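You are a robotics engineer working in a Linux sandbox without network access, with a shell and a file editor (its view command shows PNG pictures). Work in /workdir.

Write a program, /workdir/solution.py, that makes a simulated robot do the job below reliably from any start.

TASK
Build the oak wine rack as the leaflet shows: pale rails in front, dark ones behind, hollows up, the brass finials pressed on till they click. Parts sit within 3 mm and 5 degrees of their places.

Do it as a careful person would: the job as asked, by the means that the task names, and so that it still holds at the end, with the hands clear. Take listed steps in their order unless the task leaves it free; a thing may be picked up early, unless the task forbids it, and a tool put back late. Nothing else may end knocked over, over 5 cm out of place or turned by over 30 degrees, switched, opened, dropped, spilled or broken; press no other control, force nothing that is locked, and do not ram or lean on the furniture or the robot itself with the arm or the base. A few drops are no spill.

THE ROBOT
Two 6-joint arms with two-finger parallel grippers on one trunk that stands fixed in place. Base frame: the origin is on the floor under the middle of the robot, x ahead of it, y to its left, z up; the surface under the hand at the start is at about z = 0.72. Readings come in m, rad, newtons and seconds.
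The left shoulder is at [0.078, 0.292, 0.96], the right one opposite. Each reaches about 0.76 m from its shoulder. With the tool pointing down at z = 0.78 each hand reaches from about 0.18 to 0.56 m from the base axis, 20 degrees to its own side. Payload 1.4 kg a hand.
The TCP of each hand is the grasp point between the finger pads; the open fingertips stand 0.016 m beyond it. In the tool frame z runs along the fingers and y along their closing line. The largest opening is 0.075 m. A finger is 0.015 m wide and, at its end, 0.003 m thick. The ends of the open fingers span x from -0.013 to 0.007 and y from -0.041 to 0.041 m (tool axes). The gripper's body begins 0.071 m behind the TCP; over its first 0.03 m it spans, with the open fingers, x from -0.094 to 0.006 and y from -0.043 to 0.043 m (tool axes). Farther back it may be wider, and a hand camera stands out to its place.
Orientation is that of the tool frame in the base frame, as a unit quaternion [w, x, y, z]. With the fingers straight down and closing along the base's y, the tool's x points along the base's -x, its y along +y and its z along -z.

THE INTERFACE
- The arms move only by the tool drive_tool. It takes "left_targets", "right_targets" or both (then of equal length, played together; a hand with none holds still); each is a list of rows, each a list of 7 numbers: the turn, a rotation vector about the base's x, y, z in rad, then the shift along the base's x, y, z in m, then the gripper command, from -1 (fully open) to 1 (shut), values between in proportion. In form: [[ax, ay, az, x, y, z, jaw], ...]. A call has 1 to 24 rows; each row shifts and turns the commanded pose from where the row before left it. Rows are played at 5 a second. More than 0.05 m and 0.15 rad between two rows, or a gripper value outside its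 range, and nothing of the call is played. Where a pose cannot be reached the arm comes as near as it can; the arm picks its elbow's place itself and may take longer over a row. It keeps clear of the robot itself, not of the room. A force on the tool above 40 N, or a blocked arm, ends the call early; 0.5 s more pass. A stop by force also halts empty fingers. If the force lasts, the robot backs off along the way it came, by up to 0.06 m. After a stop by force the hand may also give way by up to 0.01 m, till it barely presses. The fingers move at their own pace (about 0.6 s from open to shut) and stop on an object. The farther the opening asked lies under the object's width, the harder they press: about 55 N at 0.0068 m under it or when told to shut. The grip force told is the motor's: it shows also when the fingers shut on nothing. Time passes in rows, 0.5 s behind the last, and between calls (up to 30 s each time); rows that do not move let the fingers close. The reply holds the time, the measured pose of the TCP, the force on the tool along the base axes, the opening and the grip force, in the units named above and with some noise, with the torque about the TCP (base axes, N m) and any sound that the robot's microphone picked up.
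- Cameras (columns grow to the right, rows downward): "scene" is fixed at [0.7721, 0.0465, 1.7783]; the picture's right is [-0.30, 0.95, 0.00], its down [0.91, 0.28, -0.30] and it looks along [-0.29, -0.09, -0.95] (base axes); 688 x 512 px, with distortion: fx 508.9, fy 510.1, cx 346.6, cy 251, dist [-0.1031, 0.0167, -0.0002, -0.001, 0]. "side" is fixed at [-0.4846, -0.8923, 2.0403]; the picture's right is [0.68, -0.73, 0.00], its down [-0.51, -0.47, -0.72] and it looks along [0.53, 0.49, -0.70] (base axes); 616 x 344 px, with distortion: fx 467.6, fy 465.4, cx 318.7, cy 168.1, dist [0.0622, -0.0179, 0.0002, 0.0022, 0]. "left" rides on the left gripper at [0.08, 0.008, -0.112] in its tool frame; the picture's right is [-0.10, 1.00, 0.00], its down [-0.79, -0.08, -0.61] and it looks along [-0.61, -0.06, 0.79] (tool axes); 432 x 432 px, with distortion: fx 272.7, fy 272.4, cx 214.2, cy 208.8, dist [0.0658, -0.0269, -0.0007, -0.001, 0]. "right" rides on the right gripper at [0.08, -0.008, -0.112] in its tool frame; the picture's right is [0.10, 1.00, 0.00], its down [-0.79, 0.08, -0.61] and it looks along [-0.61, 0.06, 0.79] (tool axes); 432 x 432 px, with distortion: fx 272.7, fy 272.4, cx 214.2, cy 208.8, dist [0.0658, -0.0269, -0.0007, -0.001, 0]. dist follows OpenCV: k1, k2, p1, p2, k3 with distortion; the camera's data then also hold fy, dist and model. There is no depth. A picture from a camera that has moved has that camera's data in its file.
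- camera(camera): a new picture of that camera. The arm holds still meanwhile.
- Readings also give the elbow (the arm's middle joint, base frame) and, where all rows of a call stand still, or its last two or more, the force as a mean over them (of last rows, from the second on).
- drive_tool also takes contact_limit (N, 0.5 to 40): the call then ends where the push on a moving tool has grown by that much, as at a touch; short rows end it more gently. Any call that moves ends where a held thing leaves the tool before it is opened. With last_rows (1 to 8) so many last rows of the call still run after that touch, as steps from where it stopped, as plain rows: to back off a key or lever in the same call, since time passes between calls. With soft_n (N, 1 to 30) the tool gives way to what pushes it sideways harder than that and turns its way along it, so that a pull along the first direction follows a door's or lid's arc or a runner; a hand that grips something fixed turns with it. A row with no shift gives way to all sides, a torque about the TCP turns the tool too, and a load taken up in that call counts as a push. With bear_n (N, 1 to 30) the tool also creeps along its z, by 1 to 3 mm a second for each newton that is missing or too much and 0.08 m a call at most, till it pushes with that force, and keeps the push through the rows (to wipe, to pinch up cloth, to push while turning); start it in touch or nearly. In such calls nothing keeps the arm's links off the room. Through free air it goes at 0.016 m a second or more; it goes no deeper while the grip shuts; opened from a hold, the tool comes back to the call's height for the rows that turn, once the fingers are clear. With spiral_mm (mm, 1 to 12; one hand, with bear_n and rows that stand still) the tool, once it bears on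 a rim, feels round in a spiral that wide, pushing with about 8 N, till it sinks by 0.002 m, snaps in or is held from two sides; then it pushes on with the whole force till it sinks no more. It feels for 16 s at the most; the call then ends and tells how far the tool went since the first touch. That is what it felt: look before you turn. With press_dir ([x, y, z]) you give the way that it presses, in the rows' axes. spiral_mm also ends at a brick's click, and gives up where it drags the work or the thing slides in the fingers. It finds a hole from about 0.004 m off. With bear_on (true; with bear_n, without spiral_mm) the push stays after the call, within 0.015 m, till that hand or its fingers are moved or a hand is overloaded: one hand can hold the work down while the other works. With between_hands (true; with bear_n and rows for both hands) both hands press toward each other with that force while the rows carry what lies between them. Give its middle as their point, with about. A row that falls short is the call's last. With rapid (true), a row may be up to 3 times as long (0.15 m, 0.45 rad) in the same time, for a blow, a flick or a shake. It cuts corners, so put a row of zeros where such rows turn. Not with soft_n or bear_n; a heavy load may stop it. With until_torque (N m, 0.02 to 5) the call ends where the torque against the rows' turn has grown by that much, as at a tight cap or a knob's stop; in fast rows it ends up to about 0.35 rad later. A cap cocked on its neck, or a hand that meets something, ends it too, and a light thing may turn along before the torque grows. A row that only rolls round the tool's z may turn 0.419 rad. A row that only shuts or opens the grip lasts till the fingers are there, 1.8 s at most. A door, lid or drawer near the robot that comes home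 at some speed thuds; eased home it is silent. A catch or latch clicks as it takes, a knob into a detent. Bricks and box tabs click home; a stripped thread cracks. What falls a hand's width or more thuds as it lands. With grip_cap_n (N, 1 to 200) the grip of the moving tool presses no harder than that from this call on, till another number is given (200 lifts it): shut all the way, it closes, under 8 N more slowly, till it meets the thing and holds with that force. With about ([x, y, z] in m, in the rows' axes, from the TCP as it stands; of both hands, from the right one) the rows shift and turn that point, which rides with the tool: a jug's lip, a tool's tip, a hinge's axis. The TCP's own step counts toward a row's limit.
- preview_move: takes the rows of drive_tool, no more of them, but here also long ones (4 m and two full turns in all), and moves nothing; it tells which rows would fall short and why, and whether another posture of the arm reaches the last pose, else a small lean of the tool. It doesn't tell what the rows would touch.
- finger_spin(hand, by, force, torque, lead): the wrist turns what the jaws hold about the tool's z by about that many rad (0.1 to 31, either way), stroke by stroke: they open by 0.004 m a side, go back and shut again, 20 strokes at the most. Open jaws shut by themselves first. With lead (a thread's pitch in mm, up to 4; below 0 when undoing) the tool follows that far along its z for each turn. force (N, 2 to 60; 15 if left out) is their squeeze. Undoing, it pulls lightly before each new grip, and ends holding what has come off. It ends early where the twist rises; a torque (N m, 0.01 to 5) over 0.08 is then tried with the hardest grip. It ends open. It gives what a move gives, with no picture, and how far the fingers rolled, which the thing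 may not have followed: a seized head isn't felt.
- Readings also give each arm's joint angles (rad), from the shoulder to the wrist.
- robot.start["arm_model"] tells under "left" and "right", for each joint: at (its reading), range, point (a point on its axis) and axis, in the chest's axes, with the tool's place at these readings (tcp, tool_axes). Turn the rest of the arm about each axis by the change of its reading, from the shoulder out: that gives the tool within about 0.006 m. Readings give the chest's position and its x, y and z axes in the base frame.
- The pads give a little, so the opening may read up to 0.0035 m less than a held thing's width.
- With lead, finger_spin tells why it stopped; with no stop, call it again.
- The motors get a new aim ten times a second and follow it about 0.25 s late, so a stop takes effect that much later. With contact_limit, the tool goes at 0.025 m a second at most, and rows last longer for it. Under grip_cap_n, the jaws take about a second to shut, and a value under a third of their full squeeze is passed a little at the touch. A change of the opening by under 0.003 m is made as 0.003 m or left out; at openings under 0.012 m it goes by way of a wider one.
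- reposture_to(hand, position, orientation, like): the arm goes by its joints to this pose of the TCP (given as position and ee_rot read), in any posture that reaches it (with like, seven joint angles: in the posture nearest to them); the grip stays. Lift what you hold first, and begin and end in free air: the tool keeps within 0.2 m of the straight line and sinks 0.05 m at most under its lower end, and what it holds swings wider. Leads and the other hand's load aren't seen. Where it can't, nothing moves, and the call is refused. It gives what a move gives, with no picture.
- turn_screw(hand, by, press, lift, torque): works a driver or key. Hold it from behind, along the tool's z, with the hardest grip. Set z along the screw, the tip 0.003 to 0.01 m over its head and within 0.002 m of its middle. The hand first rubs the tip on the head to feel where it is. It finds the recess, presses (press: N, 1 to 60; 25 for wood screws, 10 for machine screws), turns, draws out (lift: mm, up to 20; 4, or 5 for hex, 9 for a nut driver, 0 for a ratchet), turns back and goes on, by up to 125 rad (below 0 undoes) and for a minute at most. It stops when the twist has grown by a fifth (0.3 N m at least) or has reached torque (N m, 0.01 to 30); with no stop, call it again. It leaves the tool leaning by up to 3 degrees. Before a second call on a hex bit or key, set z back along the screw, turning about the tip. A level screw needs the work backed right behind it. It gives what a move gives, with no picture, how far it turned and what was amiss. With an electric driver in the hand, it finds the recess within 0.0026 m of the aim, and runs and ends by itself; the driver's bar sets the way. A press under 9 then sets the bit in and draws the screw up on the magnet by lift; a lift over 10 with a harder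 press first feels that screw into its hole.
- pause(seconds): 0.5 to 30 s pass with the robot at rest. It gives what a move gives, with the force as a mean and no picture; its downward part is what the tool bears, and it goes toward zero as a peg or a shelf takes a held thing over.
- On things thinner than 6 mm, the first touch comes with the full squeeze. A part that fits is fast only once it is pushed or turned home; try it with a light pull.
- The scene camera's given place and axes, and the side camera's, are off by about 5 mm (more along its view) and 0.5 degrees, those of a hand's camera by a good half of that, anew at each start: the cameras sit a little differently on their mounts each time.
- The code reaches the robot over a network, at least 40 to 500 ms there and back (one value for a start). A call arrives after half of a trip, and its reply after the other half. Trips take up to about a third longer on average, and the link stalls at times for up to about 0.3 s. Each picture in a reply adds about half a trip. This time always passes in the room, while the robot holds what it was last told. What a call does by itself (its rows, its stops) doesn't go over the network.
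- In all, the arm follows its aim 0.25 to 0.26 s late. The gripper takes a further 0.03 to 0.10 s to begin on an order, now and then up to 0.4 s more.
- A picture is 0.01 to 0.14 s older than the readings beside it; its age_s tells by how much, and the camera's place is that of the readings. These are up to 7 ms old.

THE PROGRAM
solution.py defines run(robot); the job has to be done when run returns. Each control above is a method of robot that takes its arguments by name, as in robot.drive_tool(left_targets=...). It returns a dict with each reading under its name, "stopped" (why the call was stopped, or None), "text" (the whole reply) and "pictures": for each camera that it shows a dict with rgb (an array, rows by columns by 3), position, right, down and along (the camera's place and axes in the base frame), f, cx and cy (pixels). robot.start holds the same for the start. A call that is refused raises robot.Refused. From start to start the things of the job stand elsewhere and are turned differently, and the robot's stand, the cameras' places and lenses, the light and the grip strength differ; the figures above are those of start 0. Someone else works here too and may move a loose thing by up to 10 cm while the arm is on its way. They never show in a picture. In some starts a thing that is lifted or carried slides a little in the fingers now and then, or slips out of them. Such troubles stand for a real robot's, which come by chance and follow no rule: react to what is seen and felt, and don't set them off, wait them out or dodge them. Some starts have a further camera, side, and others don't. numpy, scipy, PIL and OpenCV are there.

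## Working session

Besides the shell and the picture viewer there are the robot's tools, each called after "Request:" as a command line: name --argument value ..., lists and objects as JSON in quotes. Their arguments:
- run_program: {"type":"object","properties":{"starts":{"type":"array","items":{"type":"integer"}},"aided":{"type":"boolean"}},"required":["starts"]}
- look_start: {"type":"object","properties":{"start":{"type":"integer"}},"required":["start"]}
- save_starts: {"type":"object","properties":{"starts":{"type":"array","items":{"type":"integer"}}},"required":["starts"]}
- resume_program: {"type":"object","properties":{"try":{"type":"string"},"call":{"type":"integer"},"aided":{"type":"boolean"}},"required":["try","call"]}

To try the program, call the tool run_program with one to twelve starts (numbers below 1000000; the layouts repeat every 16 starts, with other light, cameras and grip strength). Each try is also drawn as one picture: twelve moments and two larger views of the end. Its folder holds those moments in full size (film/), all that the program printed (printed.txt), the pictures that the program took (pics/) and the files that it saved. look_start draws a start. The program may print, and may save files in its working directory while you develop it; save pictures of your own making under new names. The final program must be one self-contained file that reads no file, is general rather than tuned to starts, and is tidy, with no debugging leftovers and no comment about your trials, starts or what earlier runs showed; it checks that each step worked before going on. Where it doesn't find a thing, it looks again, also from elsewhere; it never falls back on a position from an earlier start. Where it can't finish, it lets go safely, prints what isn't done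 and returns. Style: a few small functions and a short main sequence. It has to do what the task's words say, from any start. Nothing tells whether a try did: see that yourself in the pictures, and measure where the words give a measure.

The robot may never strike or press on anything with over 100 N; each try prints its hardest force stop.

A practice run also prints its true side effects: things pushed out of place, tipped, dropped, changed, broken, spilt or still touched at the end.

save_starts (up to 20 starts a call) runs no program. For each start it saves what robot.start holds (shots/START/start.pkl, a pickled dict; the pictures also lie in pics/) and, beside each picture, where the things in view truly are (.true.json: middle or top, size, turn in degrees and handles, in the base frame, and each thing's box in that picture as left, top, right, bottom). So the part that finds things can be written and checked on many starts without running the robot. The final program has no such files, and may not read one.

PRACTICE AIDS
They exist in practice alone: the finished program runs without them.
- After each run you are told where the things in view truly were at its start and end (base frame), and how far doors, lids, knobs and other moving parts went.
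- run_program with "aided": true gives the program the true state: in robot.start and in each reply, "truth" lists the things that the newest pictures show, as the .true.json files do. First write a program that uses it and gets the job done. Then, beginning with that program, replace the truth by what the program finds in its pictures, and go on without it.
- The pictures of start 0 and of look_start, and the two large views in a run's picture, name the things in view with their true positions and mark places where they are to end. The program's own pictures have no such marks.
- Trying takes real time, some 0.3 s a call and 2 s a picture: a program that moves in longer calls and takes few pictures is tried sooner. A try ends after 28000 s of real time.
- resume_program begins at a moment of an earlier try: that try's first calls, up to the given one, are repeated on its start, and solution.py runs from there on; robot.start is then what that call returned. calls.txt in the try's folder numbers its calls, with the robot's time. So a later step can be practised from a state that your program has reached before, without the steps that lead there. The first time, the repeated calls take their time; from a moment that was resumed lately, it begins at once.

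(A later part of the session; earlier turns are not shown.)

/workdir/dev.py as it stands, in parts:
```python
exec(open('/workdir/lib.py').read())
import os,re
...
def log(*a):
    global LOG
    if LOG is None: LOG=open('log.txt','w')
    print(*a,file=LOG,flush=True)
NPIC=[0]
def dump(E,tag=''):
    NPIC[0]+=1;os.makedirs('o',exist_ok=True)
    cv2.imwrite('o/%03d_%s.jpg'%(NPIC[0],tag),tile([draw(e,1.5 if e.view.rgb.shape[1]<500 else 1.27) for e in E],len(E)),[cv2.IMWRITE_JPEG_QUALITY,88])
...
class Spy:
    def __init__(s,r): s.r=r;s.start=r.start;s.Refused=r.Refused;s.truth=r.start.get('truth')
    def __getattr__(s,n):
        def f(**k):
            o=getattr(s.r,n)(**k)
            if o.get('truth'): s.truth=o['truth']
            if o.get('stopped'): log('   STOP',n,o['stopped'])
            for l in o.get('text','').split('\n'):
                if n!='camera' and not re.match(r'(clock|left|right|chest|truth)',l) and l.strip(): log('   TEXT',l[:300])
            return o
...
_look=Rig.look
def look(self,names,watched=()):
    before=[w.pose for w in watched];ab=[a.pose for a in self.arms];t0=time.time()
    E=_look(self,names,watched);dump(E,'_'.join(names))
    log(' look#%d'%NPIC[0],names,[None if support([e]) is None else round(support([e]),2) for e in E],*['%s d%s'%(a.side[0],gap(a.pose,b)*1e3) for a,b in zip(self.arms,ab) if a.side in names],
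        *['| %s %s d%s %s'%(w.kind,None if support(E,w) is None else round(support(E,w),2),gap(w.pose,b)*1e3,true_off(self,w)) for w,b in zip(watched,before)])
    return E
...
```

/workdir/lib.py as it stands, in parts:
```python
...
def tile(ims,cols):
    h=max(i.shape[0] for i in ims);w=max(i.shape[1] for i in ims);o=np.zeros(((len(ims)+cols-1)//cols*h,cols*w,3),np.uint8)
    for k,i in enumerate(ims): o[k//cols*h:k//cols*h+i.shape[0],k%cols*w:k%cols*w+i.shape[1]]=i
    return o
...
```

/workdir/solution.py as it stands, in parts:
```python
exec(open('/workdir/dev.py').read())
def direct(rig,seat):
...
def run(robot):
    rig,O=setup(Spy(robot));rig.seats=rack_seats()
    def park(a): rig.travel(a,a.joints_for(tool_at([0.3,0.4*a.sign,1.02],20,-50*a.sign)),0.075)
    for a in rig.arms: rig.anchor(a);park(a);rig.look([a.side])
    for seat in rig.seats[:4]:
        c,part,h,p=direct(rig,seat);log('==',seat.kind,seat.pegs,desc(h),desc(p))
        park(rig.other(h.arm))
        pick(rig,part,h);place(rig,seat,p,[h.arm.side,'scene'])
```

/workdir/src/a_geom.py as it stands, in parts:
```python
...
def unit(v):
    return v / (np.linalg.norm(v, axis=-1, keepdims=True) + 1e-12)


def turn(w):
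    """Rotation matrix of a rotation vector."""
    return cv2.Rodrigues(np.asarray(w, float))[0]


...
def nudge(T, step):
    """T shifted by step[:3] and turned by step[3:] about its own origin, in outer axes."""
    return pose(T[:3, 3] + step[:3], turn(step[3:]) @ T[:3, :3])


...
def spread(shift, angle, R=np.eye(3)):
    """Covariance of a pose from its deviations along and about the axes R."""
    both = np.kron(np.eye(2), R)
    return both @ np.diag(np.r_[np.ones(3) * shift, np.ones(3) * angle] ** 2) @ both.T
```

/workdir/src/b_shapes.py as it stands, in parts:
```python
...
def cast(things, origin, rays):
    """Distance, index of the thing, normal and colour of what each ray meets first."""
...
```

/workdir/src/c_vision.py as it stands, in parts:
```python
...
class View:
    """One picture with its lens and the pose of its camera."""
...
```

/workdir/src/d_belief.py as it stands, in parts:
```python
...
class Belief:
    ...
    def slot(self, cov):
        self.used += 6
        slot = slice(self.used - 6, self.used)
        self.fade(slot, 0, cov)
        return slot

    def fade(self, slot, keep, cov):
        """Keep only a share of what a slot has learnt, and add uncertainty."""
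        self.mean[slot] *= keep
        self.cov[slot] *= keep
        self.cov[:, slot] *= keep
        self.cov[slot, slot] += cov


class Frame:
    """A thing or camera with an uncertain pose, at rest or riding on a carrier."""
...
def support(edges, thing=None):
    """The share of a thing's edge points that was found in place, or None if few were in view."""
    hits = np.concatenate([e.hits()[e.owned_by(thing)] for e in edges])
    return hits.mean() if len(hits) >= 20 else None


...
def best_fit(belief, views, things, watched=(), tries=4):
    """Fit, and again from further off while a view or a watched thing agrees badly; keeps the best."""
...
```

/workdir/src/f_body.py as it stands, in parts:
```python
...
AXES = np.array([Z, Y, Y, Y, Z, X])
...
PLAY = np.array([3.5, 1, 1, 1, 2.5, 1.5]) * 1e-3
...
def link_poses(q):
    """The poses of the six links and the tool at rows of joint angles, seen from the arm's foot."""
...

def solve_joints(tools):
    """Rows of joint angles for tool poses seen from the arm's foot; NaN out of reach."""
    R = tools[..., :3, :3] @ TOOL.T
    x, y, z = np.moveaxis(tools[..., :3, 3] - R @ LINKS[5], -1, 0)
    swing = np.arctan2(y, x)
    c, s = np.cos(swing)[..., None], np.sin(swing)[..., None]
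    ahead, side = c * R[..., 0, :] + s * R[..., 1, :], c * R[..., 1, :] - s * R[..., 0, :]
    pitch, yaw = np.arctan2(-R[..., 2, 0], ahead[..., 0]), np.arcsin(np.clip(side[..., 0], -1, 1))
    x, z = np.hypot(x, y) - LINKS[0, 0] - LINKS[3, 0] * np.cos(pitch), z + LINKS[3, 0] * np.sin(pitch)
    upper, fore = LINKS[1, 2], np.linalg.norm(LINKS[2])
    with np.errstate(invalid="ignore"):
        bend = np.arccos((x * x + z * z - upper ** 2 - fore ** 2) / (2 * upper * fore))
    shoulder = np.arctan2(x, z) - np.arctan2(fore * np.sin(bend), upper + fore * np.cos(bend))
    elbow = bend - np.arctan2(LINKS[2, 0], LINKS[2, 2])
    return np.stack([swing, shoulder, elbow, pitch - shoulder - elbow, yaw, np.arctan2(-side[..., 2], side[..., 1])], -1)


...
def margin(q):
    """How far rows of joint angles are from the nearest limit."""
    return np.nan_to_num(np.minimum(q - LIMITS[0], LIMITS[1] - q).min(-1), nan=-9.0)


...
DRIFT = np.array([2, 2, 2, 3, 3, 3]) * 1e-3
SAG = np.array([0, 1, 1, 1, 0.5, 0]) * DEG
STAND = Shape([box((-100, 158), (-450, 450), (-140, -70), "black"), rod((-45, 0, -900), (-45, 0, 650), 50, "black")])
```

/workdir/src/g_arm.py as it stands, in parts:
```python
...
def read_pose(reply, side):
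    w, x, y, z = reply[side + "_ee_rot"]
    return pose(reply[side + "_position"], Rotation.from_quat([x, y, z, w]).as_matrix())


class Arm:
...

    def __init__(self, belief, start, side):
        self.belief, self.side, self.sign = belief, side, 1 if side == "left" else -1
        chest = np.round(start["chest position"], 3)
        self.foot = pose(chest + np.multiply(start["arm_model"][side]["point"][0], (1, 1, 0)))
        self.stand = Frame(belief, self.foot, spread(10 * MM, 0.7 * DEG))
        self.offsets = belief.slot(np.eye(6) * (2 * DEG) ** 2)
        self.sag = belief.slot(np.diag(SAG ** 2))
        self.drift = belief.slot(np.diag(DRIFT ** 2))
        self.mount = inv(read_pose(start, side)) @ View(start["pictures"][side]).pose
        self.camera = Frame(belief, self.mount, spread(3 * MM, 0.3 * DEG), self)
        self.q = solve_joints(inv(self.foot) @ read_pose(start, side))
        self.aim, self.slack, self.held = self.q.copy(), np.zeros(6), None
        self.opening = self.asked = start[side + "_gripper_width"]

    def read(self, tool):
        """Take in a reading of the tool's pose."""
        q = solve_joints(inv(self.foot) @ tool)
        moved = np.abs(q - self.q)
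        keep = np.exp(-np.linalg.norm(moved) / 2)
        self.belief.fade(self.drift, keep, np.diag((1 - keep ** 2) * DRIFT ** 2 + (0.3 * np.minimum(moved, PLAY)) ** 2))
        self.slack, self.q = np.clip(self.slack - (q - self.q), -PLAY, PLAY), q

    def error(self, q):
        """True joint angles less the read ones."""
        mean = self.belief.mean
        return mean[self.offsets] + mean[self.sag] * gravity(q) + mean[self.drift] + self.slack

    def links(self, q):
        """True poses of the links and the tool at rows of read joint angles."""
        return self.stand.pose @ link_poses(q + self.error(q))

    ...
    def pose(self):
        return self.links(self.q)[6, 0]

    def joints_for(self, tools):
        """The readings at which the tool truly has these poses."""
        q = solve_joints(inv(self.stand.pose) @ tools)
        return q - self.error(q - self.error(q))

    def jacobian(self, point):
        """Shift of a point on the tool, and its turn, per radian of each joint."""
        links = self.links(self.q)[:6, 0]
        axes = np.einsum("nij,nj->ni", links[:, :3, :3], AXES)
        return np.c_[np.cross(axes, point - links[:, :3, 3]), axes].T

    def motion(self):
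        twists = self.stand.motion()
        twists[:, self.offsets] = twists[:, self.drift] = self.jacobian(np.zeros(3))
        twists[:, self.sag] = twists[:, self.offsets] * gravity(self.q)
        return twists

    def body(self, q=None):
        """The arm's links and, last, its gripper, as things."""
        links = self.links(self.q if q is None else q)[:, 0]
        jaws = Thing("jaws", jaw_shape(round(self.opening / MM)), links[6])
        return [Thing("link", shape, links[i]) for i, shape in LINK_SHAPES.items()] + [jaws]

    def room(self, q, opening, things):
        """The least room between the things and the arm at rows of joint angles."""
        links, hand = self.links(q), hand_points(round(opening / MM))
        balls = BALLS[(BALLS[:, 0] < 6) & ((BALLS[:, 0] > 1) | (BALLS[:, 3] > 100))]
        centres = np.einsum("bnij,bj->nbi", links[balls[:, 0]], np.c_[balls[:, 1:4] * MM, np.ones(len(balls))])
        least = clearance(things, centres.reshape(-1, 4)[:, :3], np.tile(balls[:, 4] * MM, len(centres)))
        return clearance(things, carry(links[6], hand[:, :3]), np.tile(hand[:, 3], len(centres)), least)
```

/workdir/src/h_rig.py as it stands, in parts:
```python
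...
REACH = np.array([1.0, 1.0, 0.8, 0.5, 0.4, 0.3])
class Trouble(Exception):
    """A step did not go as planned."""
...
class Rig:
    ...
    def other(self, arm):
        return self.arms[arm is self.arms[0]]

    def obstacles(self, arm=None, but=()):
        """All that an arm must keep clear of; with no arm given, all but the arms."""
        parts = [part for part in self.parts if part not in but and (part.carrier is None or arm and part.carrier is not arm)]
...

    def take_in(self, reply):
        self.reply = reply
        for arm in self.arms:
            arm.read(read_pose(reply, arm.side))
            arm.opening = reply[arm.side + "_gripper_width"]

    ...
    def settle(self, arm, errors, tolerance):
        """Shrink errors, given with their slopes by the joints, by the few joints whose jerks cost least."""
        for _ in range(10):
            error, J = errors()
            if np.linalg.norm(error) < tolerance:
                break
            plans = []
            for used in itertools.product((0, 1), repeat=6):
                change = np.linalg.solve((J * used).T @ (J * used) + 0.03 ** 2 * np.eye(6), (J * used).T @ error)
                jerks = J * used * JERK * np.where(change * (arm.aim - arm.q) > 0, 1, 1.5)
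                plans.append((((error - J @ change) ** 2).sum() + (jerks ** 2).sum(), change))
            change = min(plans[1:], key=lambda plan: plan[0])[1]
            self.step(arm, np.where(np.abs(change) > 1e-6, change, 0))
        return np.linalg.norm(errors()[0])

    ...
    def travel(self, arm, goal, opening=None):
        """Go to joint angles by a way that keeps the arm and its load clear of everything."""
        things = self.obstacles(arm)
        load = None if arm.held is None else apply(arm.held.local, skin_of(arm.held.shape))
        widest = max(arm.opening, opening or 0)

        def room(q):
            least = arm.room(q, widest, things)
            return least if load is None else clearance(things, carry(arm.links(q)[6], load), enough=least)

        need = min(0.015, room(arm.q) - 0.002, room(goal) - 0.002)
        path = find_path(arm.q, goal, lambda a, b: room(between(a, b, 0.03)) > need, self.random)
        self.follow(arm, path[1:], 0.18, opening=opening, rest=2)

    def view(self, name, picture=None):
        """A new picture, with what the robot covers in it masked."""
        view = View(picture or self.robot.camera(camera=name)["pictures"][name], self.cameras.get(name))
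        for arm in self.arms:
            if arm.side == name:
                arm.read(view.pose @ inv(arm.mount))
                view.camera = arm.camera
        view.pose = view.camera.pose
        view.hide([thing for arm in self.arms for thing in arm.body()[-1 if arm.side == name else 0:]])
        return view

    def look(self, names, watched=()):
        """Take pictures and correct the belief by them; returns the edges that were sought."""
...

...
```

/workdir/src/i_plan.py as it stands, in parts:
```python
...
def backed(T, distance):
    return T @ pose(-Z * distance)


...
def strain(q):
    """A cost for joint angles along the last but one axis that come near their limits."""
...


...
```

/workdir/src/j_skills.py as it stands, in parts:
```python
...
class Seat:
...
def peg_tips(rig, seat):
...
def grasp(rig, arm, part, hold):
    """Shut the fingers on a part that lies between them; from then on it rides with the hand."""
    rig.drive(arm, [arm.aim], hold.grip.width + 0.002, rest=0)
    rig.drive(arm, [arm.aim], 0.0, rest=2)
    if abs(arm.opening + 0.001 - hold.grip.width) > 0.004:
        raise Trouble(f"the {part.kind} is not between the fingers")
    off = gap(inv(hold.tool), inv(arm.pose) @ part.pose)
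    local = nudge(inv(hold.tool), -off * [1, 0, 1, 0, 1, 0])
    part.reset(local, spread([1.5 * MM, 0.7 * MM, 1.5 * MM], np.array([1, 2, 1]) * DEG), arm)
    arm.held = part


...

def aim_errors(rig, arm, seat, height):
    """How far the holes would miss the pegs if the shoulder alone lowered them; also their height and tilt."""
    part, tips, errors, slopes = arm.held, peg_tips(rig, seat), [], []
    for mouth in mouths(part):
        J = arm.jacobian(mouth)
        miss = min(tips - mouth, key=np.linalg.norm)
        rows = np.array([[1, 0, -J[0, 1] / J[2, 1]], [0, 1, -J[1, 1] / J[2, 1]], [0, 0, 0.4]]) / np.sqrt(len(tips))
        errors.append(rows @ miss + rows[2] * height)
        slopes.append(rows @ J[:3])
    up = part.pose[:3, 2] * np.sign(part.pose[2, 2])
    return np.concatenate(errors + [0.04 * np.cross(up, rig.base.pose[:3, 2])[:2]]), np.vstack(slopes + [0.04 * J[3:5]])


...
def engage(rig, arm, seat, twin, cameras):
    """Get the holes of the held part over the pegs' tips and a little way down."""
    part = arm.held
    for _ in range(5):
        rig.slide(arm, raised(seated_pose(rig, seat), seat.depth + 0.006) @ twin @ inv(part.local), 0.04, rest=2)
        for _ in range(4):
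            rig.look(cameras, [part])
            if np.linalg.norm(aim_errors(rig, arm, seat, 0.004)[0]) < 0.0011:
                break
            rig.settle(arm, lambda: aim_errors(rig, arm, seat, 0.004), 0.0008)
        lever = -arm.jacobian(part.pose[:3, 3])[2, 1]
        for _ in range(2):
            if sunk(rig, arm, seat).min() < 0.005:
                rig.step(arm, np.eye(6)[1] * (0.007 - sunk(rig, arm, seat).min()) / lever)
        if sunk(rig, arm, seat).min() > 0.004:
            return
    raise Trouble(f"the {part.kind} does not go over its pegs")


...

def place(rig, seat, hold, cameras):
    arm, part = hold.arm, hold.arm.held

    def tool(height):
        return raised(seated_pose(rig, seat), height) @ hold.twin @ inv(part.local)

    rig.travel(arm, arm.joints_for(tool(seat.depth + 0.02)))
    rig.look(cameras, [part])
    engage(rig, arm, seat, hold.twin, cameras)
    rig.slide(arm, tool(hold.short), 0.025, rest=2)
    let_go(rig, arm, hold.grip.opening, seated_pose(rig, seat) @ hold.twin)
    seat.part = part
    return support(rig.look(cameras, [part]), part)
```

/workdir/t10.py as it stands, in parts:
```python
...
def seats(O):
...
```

View /workdir/v/m.png

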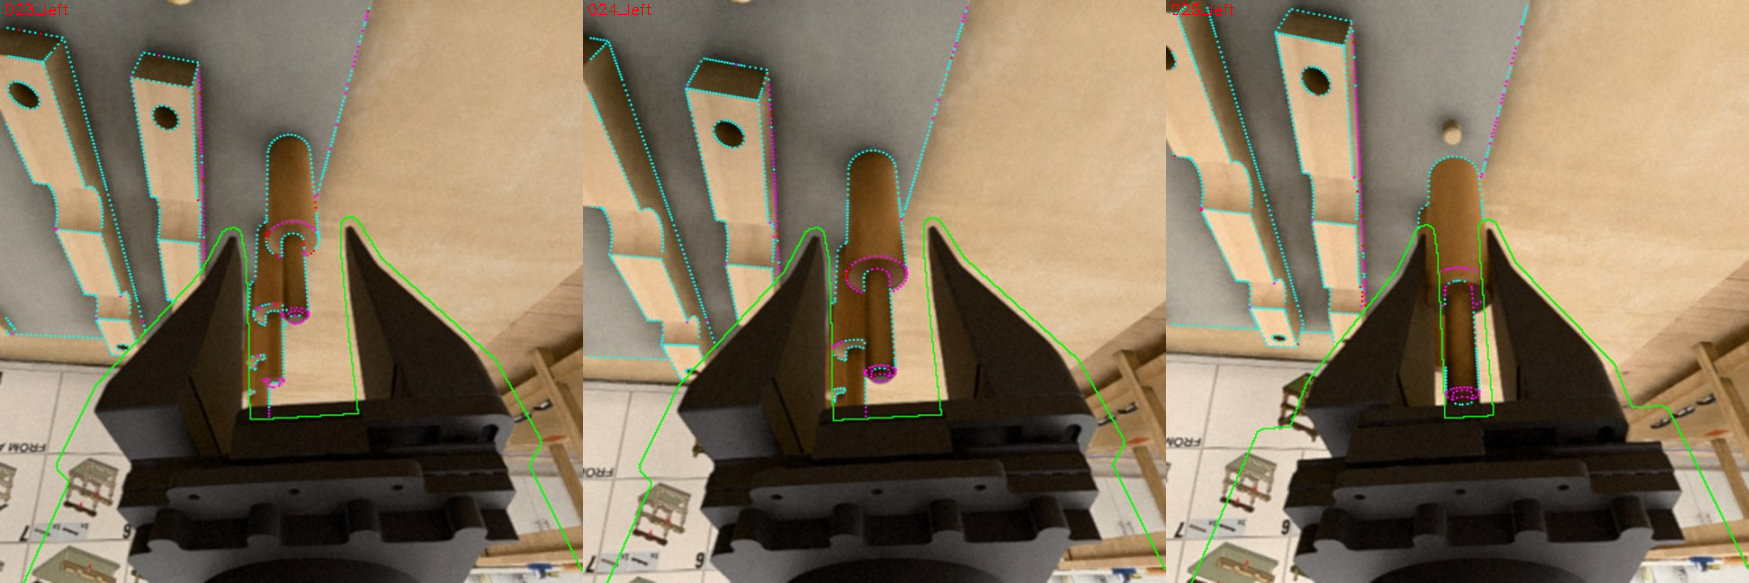

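View /workdir/v/m2.png

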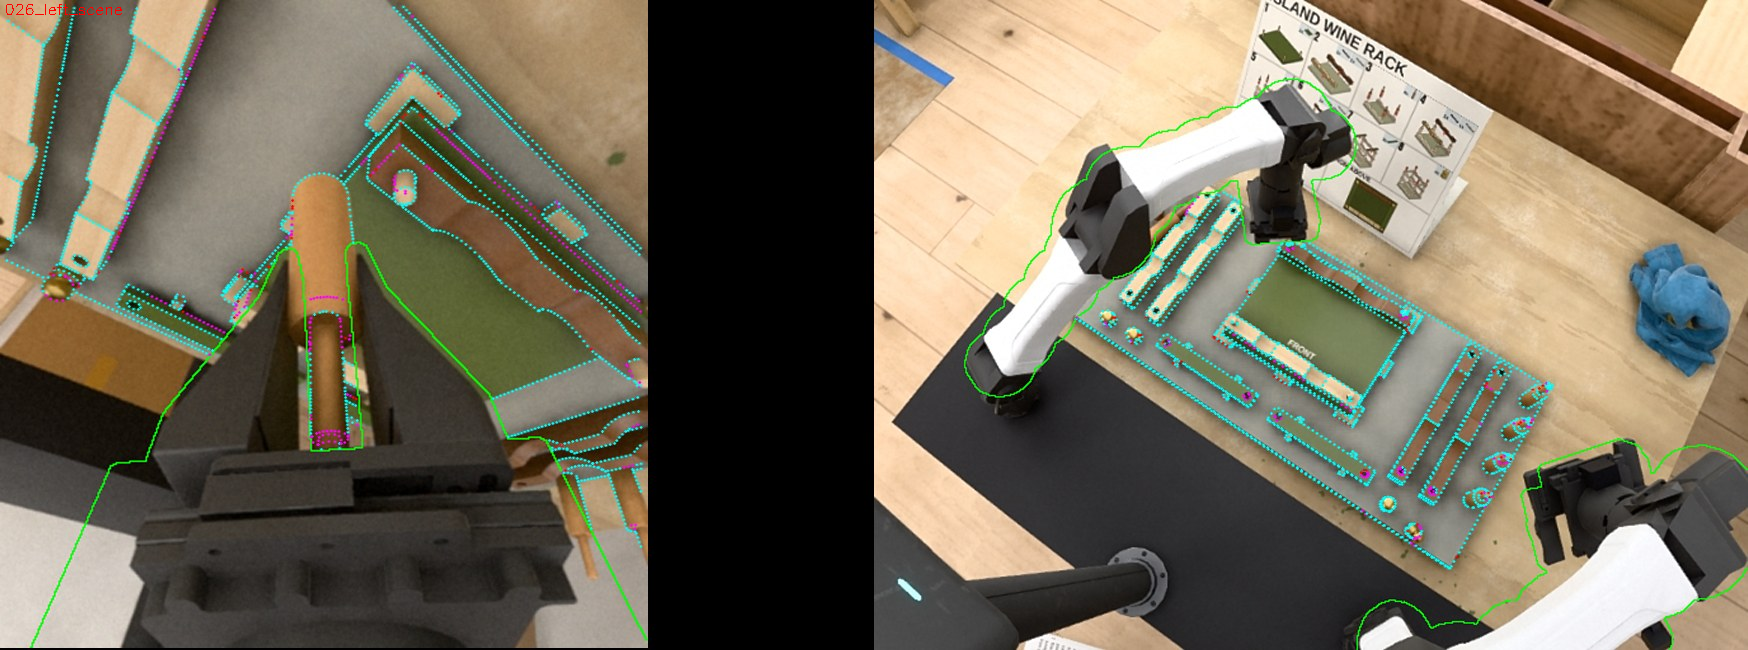

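```bash
cd /workdir && export OMP_NUM_THREADS=1 && python - <<'E'
p='/workdir/src/g_arm.py';s=open(p).read()
i=s.index('    def __init__');j=s.index('    def error(')
s=s[:i]+'''    def __init__(self, belief, start, side):
        self.belief, self.side, self.sign = belief, side, 1 if side == "left" else -1
        model = start["arm_model"][side]
        self.foot = pose(np.round(start["chest position"], 3) + np.multiply(model["point"][0], (1, 1, 0)))
        self.stand = Frame(belief, self.foot, spread(10 * MM, 0.7 * DEG))
        self.offsets = belief.slot(np.eye(6) * (2 * DEG) ** 2)
        self.sag = belief.slot(np.diag(SAG ** 2))
        self.drift = belief.slot(np.diag(DRIFT ** 2))
        self.q = self.angles(model["at"])
        self.mount = inv(self.foot @ link_poses(self.q)[6, 0]) @ View(start["pictures"][side]).pose
        self.camera = Frame(belief, self.mount, spread(3 * MM, 0.3 * DEG), self)
        self.aim, self.slack, self.held = self.q.copy(), np.zeros(6), None
        self.opening = self.asked = start[side + "_gripper_width"]

    def angles(self, reading):
        """The robot's seven joint readings as the six angles used here."""
        return (np.delete(reading, 2) - np.array([0, 0, 1, 0, 1, 0]) * np.pi / 2) * [-self.sign, 1, 1, 1, self.sign, -self.sign]

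    def read(self, tool, q, blur):
        """Take in a reading of the tool's pose, whose turn is rounded by blur, with rough joint angles."""
        links = self.foot @ link_poses(q)[:, 0]
        weights = 1 / np.repeat([0.08 * MM, blur], 3)
        J = jacobian(links, links[6, :3, 3]) * weights[:, None]
        q = q + np.linalg.solve(J.T @ J + np.eye(6) / 0.0006 ** 2, J.T @ (gap(tool, links[6]) * weights))
        moved = np.maximum(np.abs(q - self.q) - 0.001, 0)
        keep = np.exp(-np.linalg.norm(moved) / 2)
        self.belief.fade(self.drift, keep, np.diag((1 - keep ** 2) * DRIFT ** 2 + (0.3 * np.minimum(moved, PLAY)) ** 2))
        self.slack, self.q = np.clip(self.slack - (q - self.q), -PLAY, PLAY), q

'''+s[j:]
i=s.index('    def jacobian(');j=s.index('    def motion(')
s=s[:i]+'''    def jacobian(self, point):
        return jacobian(self.links(self.q)[:, 0], point)

'''+s[j:]
open(p,'w').write(s)
p='/workdir/src/f_body.py';s=open(p).read()
s=s.replace('''def solve_joints(''','''def jacobian(links, point):
    """Shift of a point that rides with the tool, and its turn, per radian of each joint."""
    axes = np.einsum("nij,nj->ni", links[:6, :3, :3], AXES)
    return np.c_[np.cross(axes, point - links[:6, :3, 3]), axes].T


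def solve_joints(''')
open(p,'w').write(s)
p='/workdir/src/h_rig.py';s=open(p).read()
s=s.replace("arm.read(read_pose(reply, arm.side))","arm.read(read_pose(reply, arm.side), arm.angles(reply[arm.side + \"_joint angles\"]), 0.0007)")
s=s.replace("arm.read(view.pose @ inv(arm.mount))","arm.read(view.pose @ inv(arm.mount), arm.q, 0.0002)")
s=s.replace('''            change = min(plans[1:], key=lambda plan: plan[0])[1]
''','''            cost, change = min(plans, key=lambda plan: plan[0])
            if cost > 0.85 * error @ error:
                break
''')
s=s.replace('''        things = self.obstacles(arm)
        load''','''        if margin(goal) < 0:
            raise Trouble("out of reach")
        things = self.obstacles(arm)
        load''')
open(p,'w').write(s)
p='/workdir/src/j_skills.py';s=open(p).read()
s=s.replace('''    off = gap(inv(hold.tool), inv(arm.pose) @ part.pose)
    local = nudge(inv(hold.tool), -off * [1, 0, 1, 0, 1, 0])''','''    off = gap(inv(arm.pose) @ part.pose @ hold.twin, inv(hold.grip.tool))
    local = nudge(inv(hold.grip.tool), off * [1, 0, 1, 0, 1, 0])''')
s=s.replace('''def aim_errors(''','''def sight_doubt(eyes, points, things):
    """How uncertain the points' level places stay when seen from these eyes."""
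    knowledge = np.tile(np.eye(3), (len(points), 1, 1))
    for eye in eyes:
        rays, far = unit(points - eye[:3, 3]), np.linalg.norm(points - eye[:3, 3], axis=1)
        x, y, z = (rays @ eye[:3, :3]).T
        seen = (np.abs(x) < 0.7 * z) & (y > -0.7 * z) & (y < 0.05 * z) & (cast(things, eye[:3, 3], rays)[0] > far - 0.02)
        knowledge += (seen / far ** 2)[:, None, None] * (np.eye(3) - rays[:, None] * rays[:, :, None])
    return np.linalg.inv(knowledge)[:, [0, 1, 2], [0, 1, 2]].mean(0) @ [1, 1, 0.3]


def watch(rig, arm, points, bodies, eyes=()):
    """Bring a free hand to where its camera adds most to the other eyes, clear of these bodies."""
    cameras = []
    for far, around, above, roll in itertools.product((0.22, 0.28, 0.35), range(0, 360, 15), (20, 35, 50, 65), (-70, -35, 0, 35, 70)):
        R = turn(Z * around * DEG) @ turn(Y * above * DEG) @ turn(X * roll * DEG) @ np.array([Y, Z, X]).T
        cameras.append(pose(points.mean(0) - far * R[:, 2], R @ turn(-0.33 * X)))
    q = arm.joints_for(np.array(cameras) @ inv(arm.camera.local))
    things = rig.obstacles(arm) + bodies
    costs = strain(q[:, None]) * 0.03 + 0.01 * np.linalg.norm((q - arm.q) * REACH, axis=1)
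    best = (np.inf, None)
    for k in np.argsort(costs)[:150]:
        if costs[k] < best[0] and arm.room(q[k], arm.opening, things) >= 0.02:
            best = min(best, (costs[k] + sight_doubt([*eyes, cameras[k]], points, things + [rig.other(arm).held] * bool(rig.other(arm).held)), k))
    if best[1] is not None:
        rig.travel(arm, q[best[1]])
    return [arm.side] * (best[1] is not None)


def aim_errors(''')
s=s.replace("def place(rig, seat, hold, cameras):","def place(rig, seat, hold):")
s=s.replace('''    rig.look(cameras, [part])
    engage(''','''    ahead = [T for T in (tool(hold.short), backed(tool(hold.short), 0.045))]
    points = np.vstack([peg_tips(rig, seat) + Z * z for z in (-0.008, 0.008)])
    cameras = [arm.side] + watch(rig, rig.other(arm), points, [b for T in ahead for b in arm.body(arm.joints_for(T))], [arm.camera.pose])
    rig.look(cameras + ["scene"], [part])
    engage(''')
open(p,'w').write(s)
s=open('dev.py').read()
s=s.replace("exec(open('/workdir/lib.py').read())","import sys;sys.path.insert(0,'/workdir')\nimport lib\nfrom lib import *")
s=s.replace("    E=_look(self,names,watched);dump","    views=[self.view(n) for n in names];snap(self,'s/%03d.pkl'%(NPIC[0]+1),views=views,watched=watched,truth=getattr(self.robot,'truth',None));E=best_fit(self.belief,views,[self.base]+self.parts,watched);dump")
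s=s.replace("round(support([e]),2) for e","float(round(support([e]),2)) for e").replace("s.r=r;s.start","s.n=0;s.r=r;s.start").replace("            o=getattr(s.r,n)(**k)\n","            o=getattr(s.r,n)(**k);s.n+=1\n")
s+='''
def snap(rig,path,**extra):
    os.makedirs(os.path.dirname(path) or '.',exist_ok=True)
    names={id(v):k for k,v in {**SHAPES,'BASE':BASE,'STAND':STAND,'robot':rig.robot,'reply':rig.reply}.items()}
    for v in extra.get('views',()): names[id(v.features)]='features'
    class P(pickle.Pickler):
        def persistent_id(s,o): return names.get(id(o))
    with open(path,'wb') as f: P(f).dump(dict(rig=rig,call=getattr(rig.robot,'n',0),**extra))
def unsnap(path,robot=None):
    class U(pickle.Unpickler):
        def persistent_load(s,k): return {**SHAPES,'BASE':BASE,'STAND':STAND,'robot':robot,'reply':robot and robot.start,'features':None}[k]
    d=U(open(path,'rb')).load()
    for v in d.get('views',()): v.features=v.rgb.astype(np.float32)@TO_FEATURES.T
    return d
'''
open('dev.py','w').write(s)
s=open('solution.py').read()
s=s.replace("exec(open('/workdir/dev.py').read())","import sys;sys.path.insert(0,'/workdir')\nfrom dev import *").replace("place(rig,seat,p,[h.arm.side,'scene'])","place(rig,seat,p)").replace("rig.seats[:4]","rig.seats[:6]")
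s=s.replace("        c,part,h,p=direct","        snap(rig,'seat%d.pkl'%rig.seats.index(seat));log('call',rig.robot.n)\n        c,part,h,p=direct")
open('solution.py','w').write(s)
E
df -h /workdir | tail -1; du -sh runs
```

```text
/dev/vda        252G  1.8G   80G   3% /
190M	runs
```

Request:
run_program --starts '[14]' --aided true

```text
start 14: the program crashed; ended at 359 s after 191 calls; force stops 0; side effects: none; picture: runs/009_start14/film.png
truly, at the start (base frame, m): pale neck rail middle [0.4, 0.19, 0.75], turned 0.0 degrees; dark bottle rail middle [0.4, -0.17, 0.75], turned 0.0 degrees; turned post middle [0.5, 0.362, 0.793], turned -90.0 degrees; turned post middle [0.438, 0.362, 0.793], turned -90.0 degrees; turned post middle [0.376, 0.362, 0.793], turned -90.0 degrees; turned post middle [0.314, 0.362, 0.793], turned -90.0 degrees; pale neck rail middle [0.4, 0.246, 0.75], turned 0.0 degrees; dark bottle rail middle [0.4, -0.226, 0.75], turned 0.0 degrees; turned post middle [0.5, -0.342, 0.793], turned -90.0 degrees; turned post middle [0.438, -0.342, 0.793], turned -90.0 degrees; turned post middle [0.376, -0.342, 0.793], turned -90.0 degrees; turned post middle [0.314, -0.342, 0.793], turned -90.0 degrees; pale neck rail middle [0.4, 0.302, 0.75], turned 0.0 degrees; dark bottle rail middle [0.4, -0.282, 0.75], turned 0.0 degrees; side tie middle [0.257, 0.12, 0.751], turned 0.0 degrees; side tie middle [0.257, -0.1, 0.751], turned 0.0 degrees
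truly, at the end (base frame, m): pale neck rail middle [0.34, 0.01, 0.766], turned -90.0 degrees; dark bottle rail middle [0.5, 0.01, 0.766], turned 90.0 degrees; turned post middle [0.5, 0.362, 0.793], turned -90.0 degrees; turned post middle [0.438, 0.362, 0.793], turned -90.0 degrees; turned post middle [0.376, 0.362, 0.793], turned -90.0 degrees; turned post middle [0.5, 0.12, 0.833], turned -134.0 degrees; pale neck rail middle [0.4, 0.246, 0.75], turned 0.0 degrees; dark bottle rail middle [0.4, -0.226, 0.75], turned 0.0 degrees; turned post middle [0.5, -0.342, 0.793], turned -90.0 degrees; turned post middle [0.438, -0.342, 0.793], turned -90.0 degrees; turned post middle [0.376, -0.342, 0.793], turned -90.0 degrees; turned post middle [0.5, -0.1, 0.833], turned -44.0 degrees; pale neck rail middle [0.4, 0.302, 0.75], turned 0.0 degrees; dark bottle rail middle [0.4, -0.282, 0.75], turned 0.0 degrees; side tie middle [0.257, 0.12, 0.751], turned 0.0 degrees; side tie middle [0.257, -0.1, 0.751], turned 0.0 degrees
Traceback (most recent call last):
  File "solution.py", line 20, in run
    pick(rig,part,h);place(rig,seat,p)
    ~~~~^^^^^^^^^^^^
  File "/workdir/src/j_skills.py", line 73, in pick
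    close_in(rig, part, hold)
    ~~~~~~~~^^^^^^^^^^^^^^^^^
  File "/workdir/src/j_skills.py", line 65, in close_in
    raise Trouble(f"the {part.kind} is not where it was")
lib.Trouble: the post is not where it was
```

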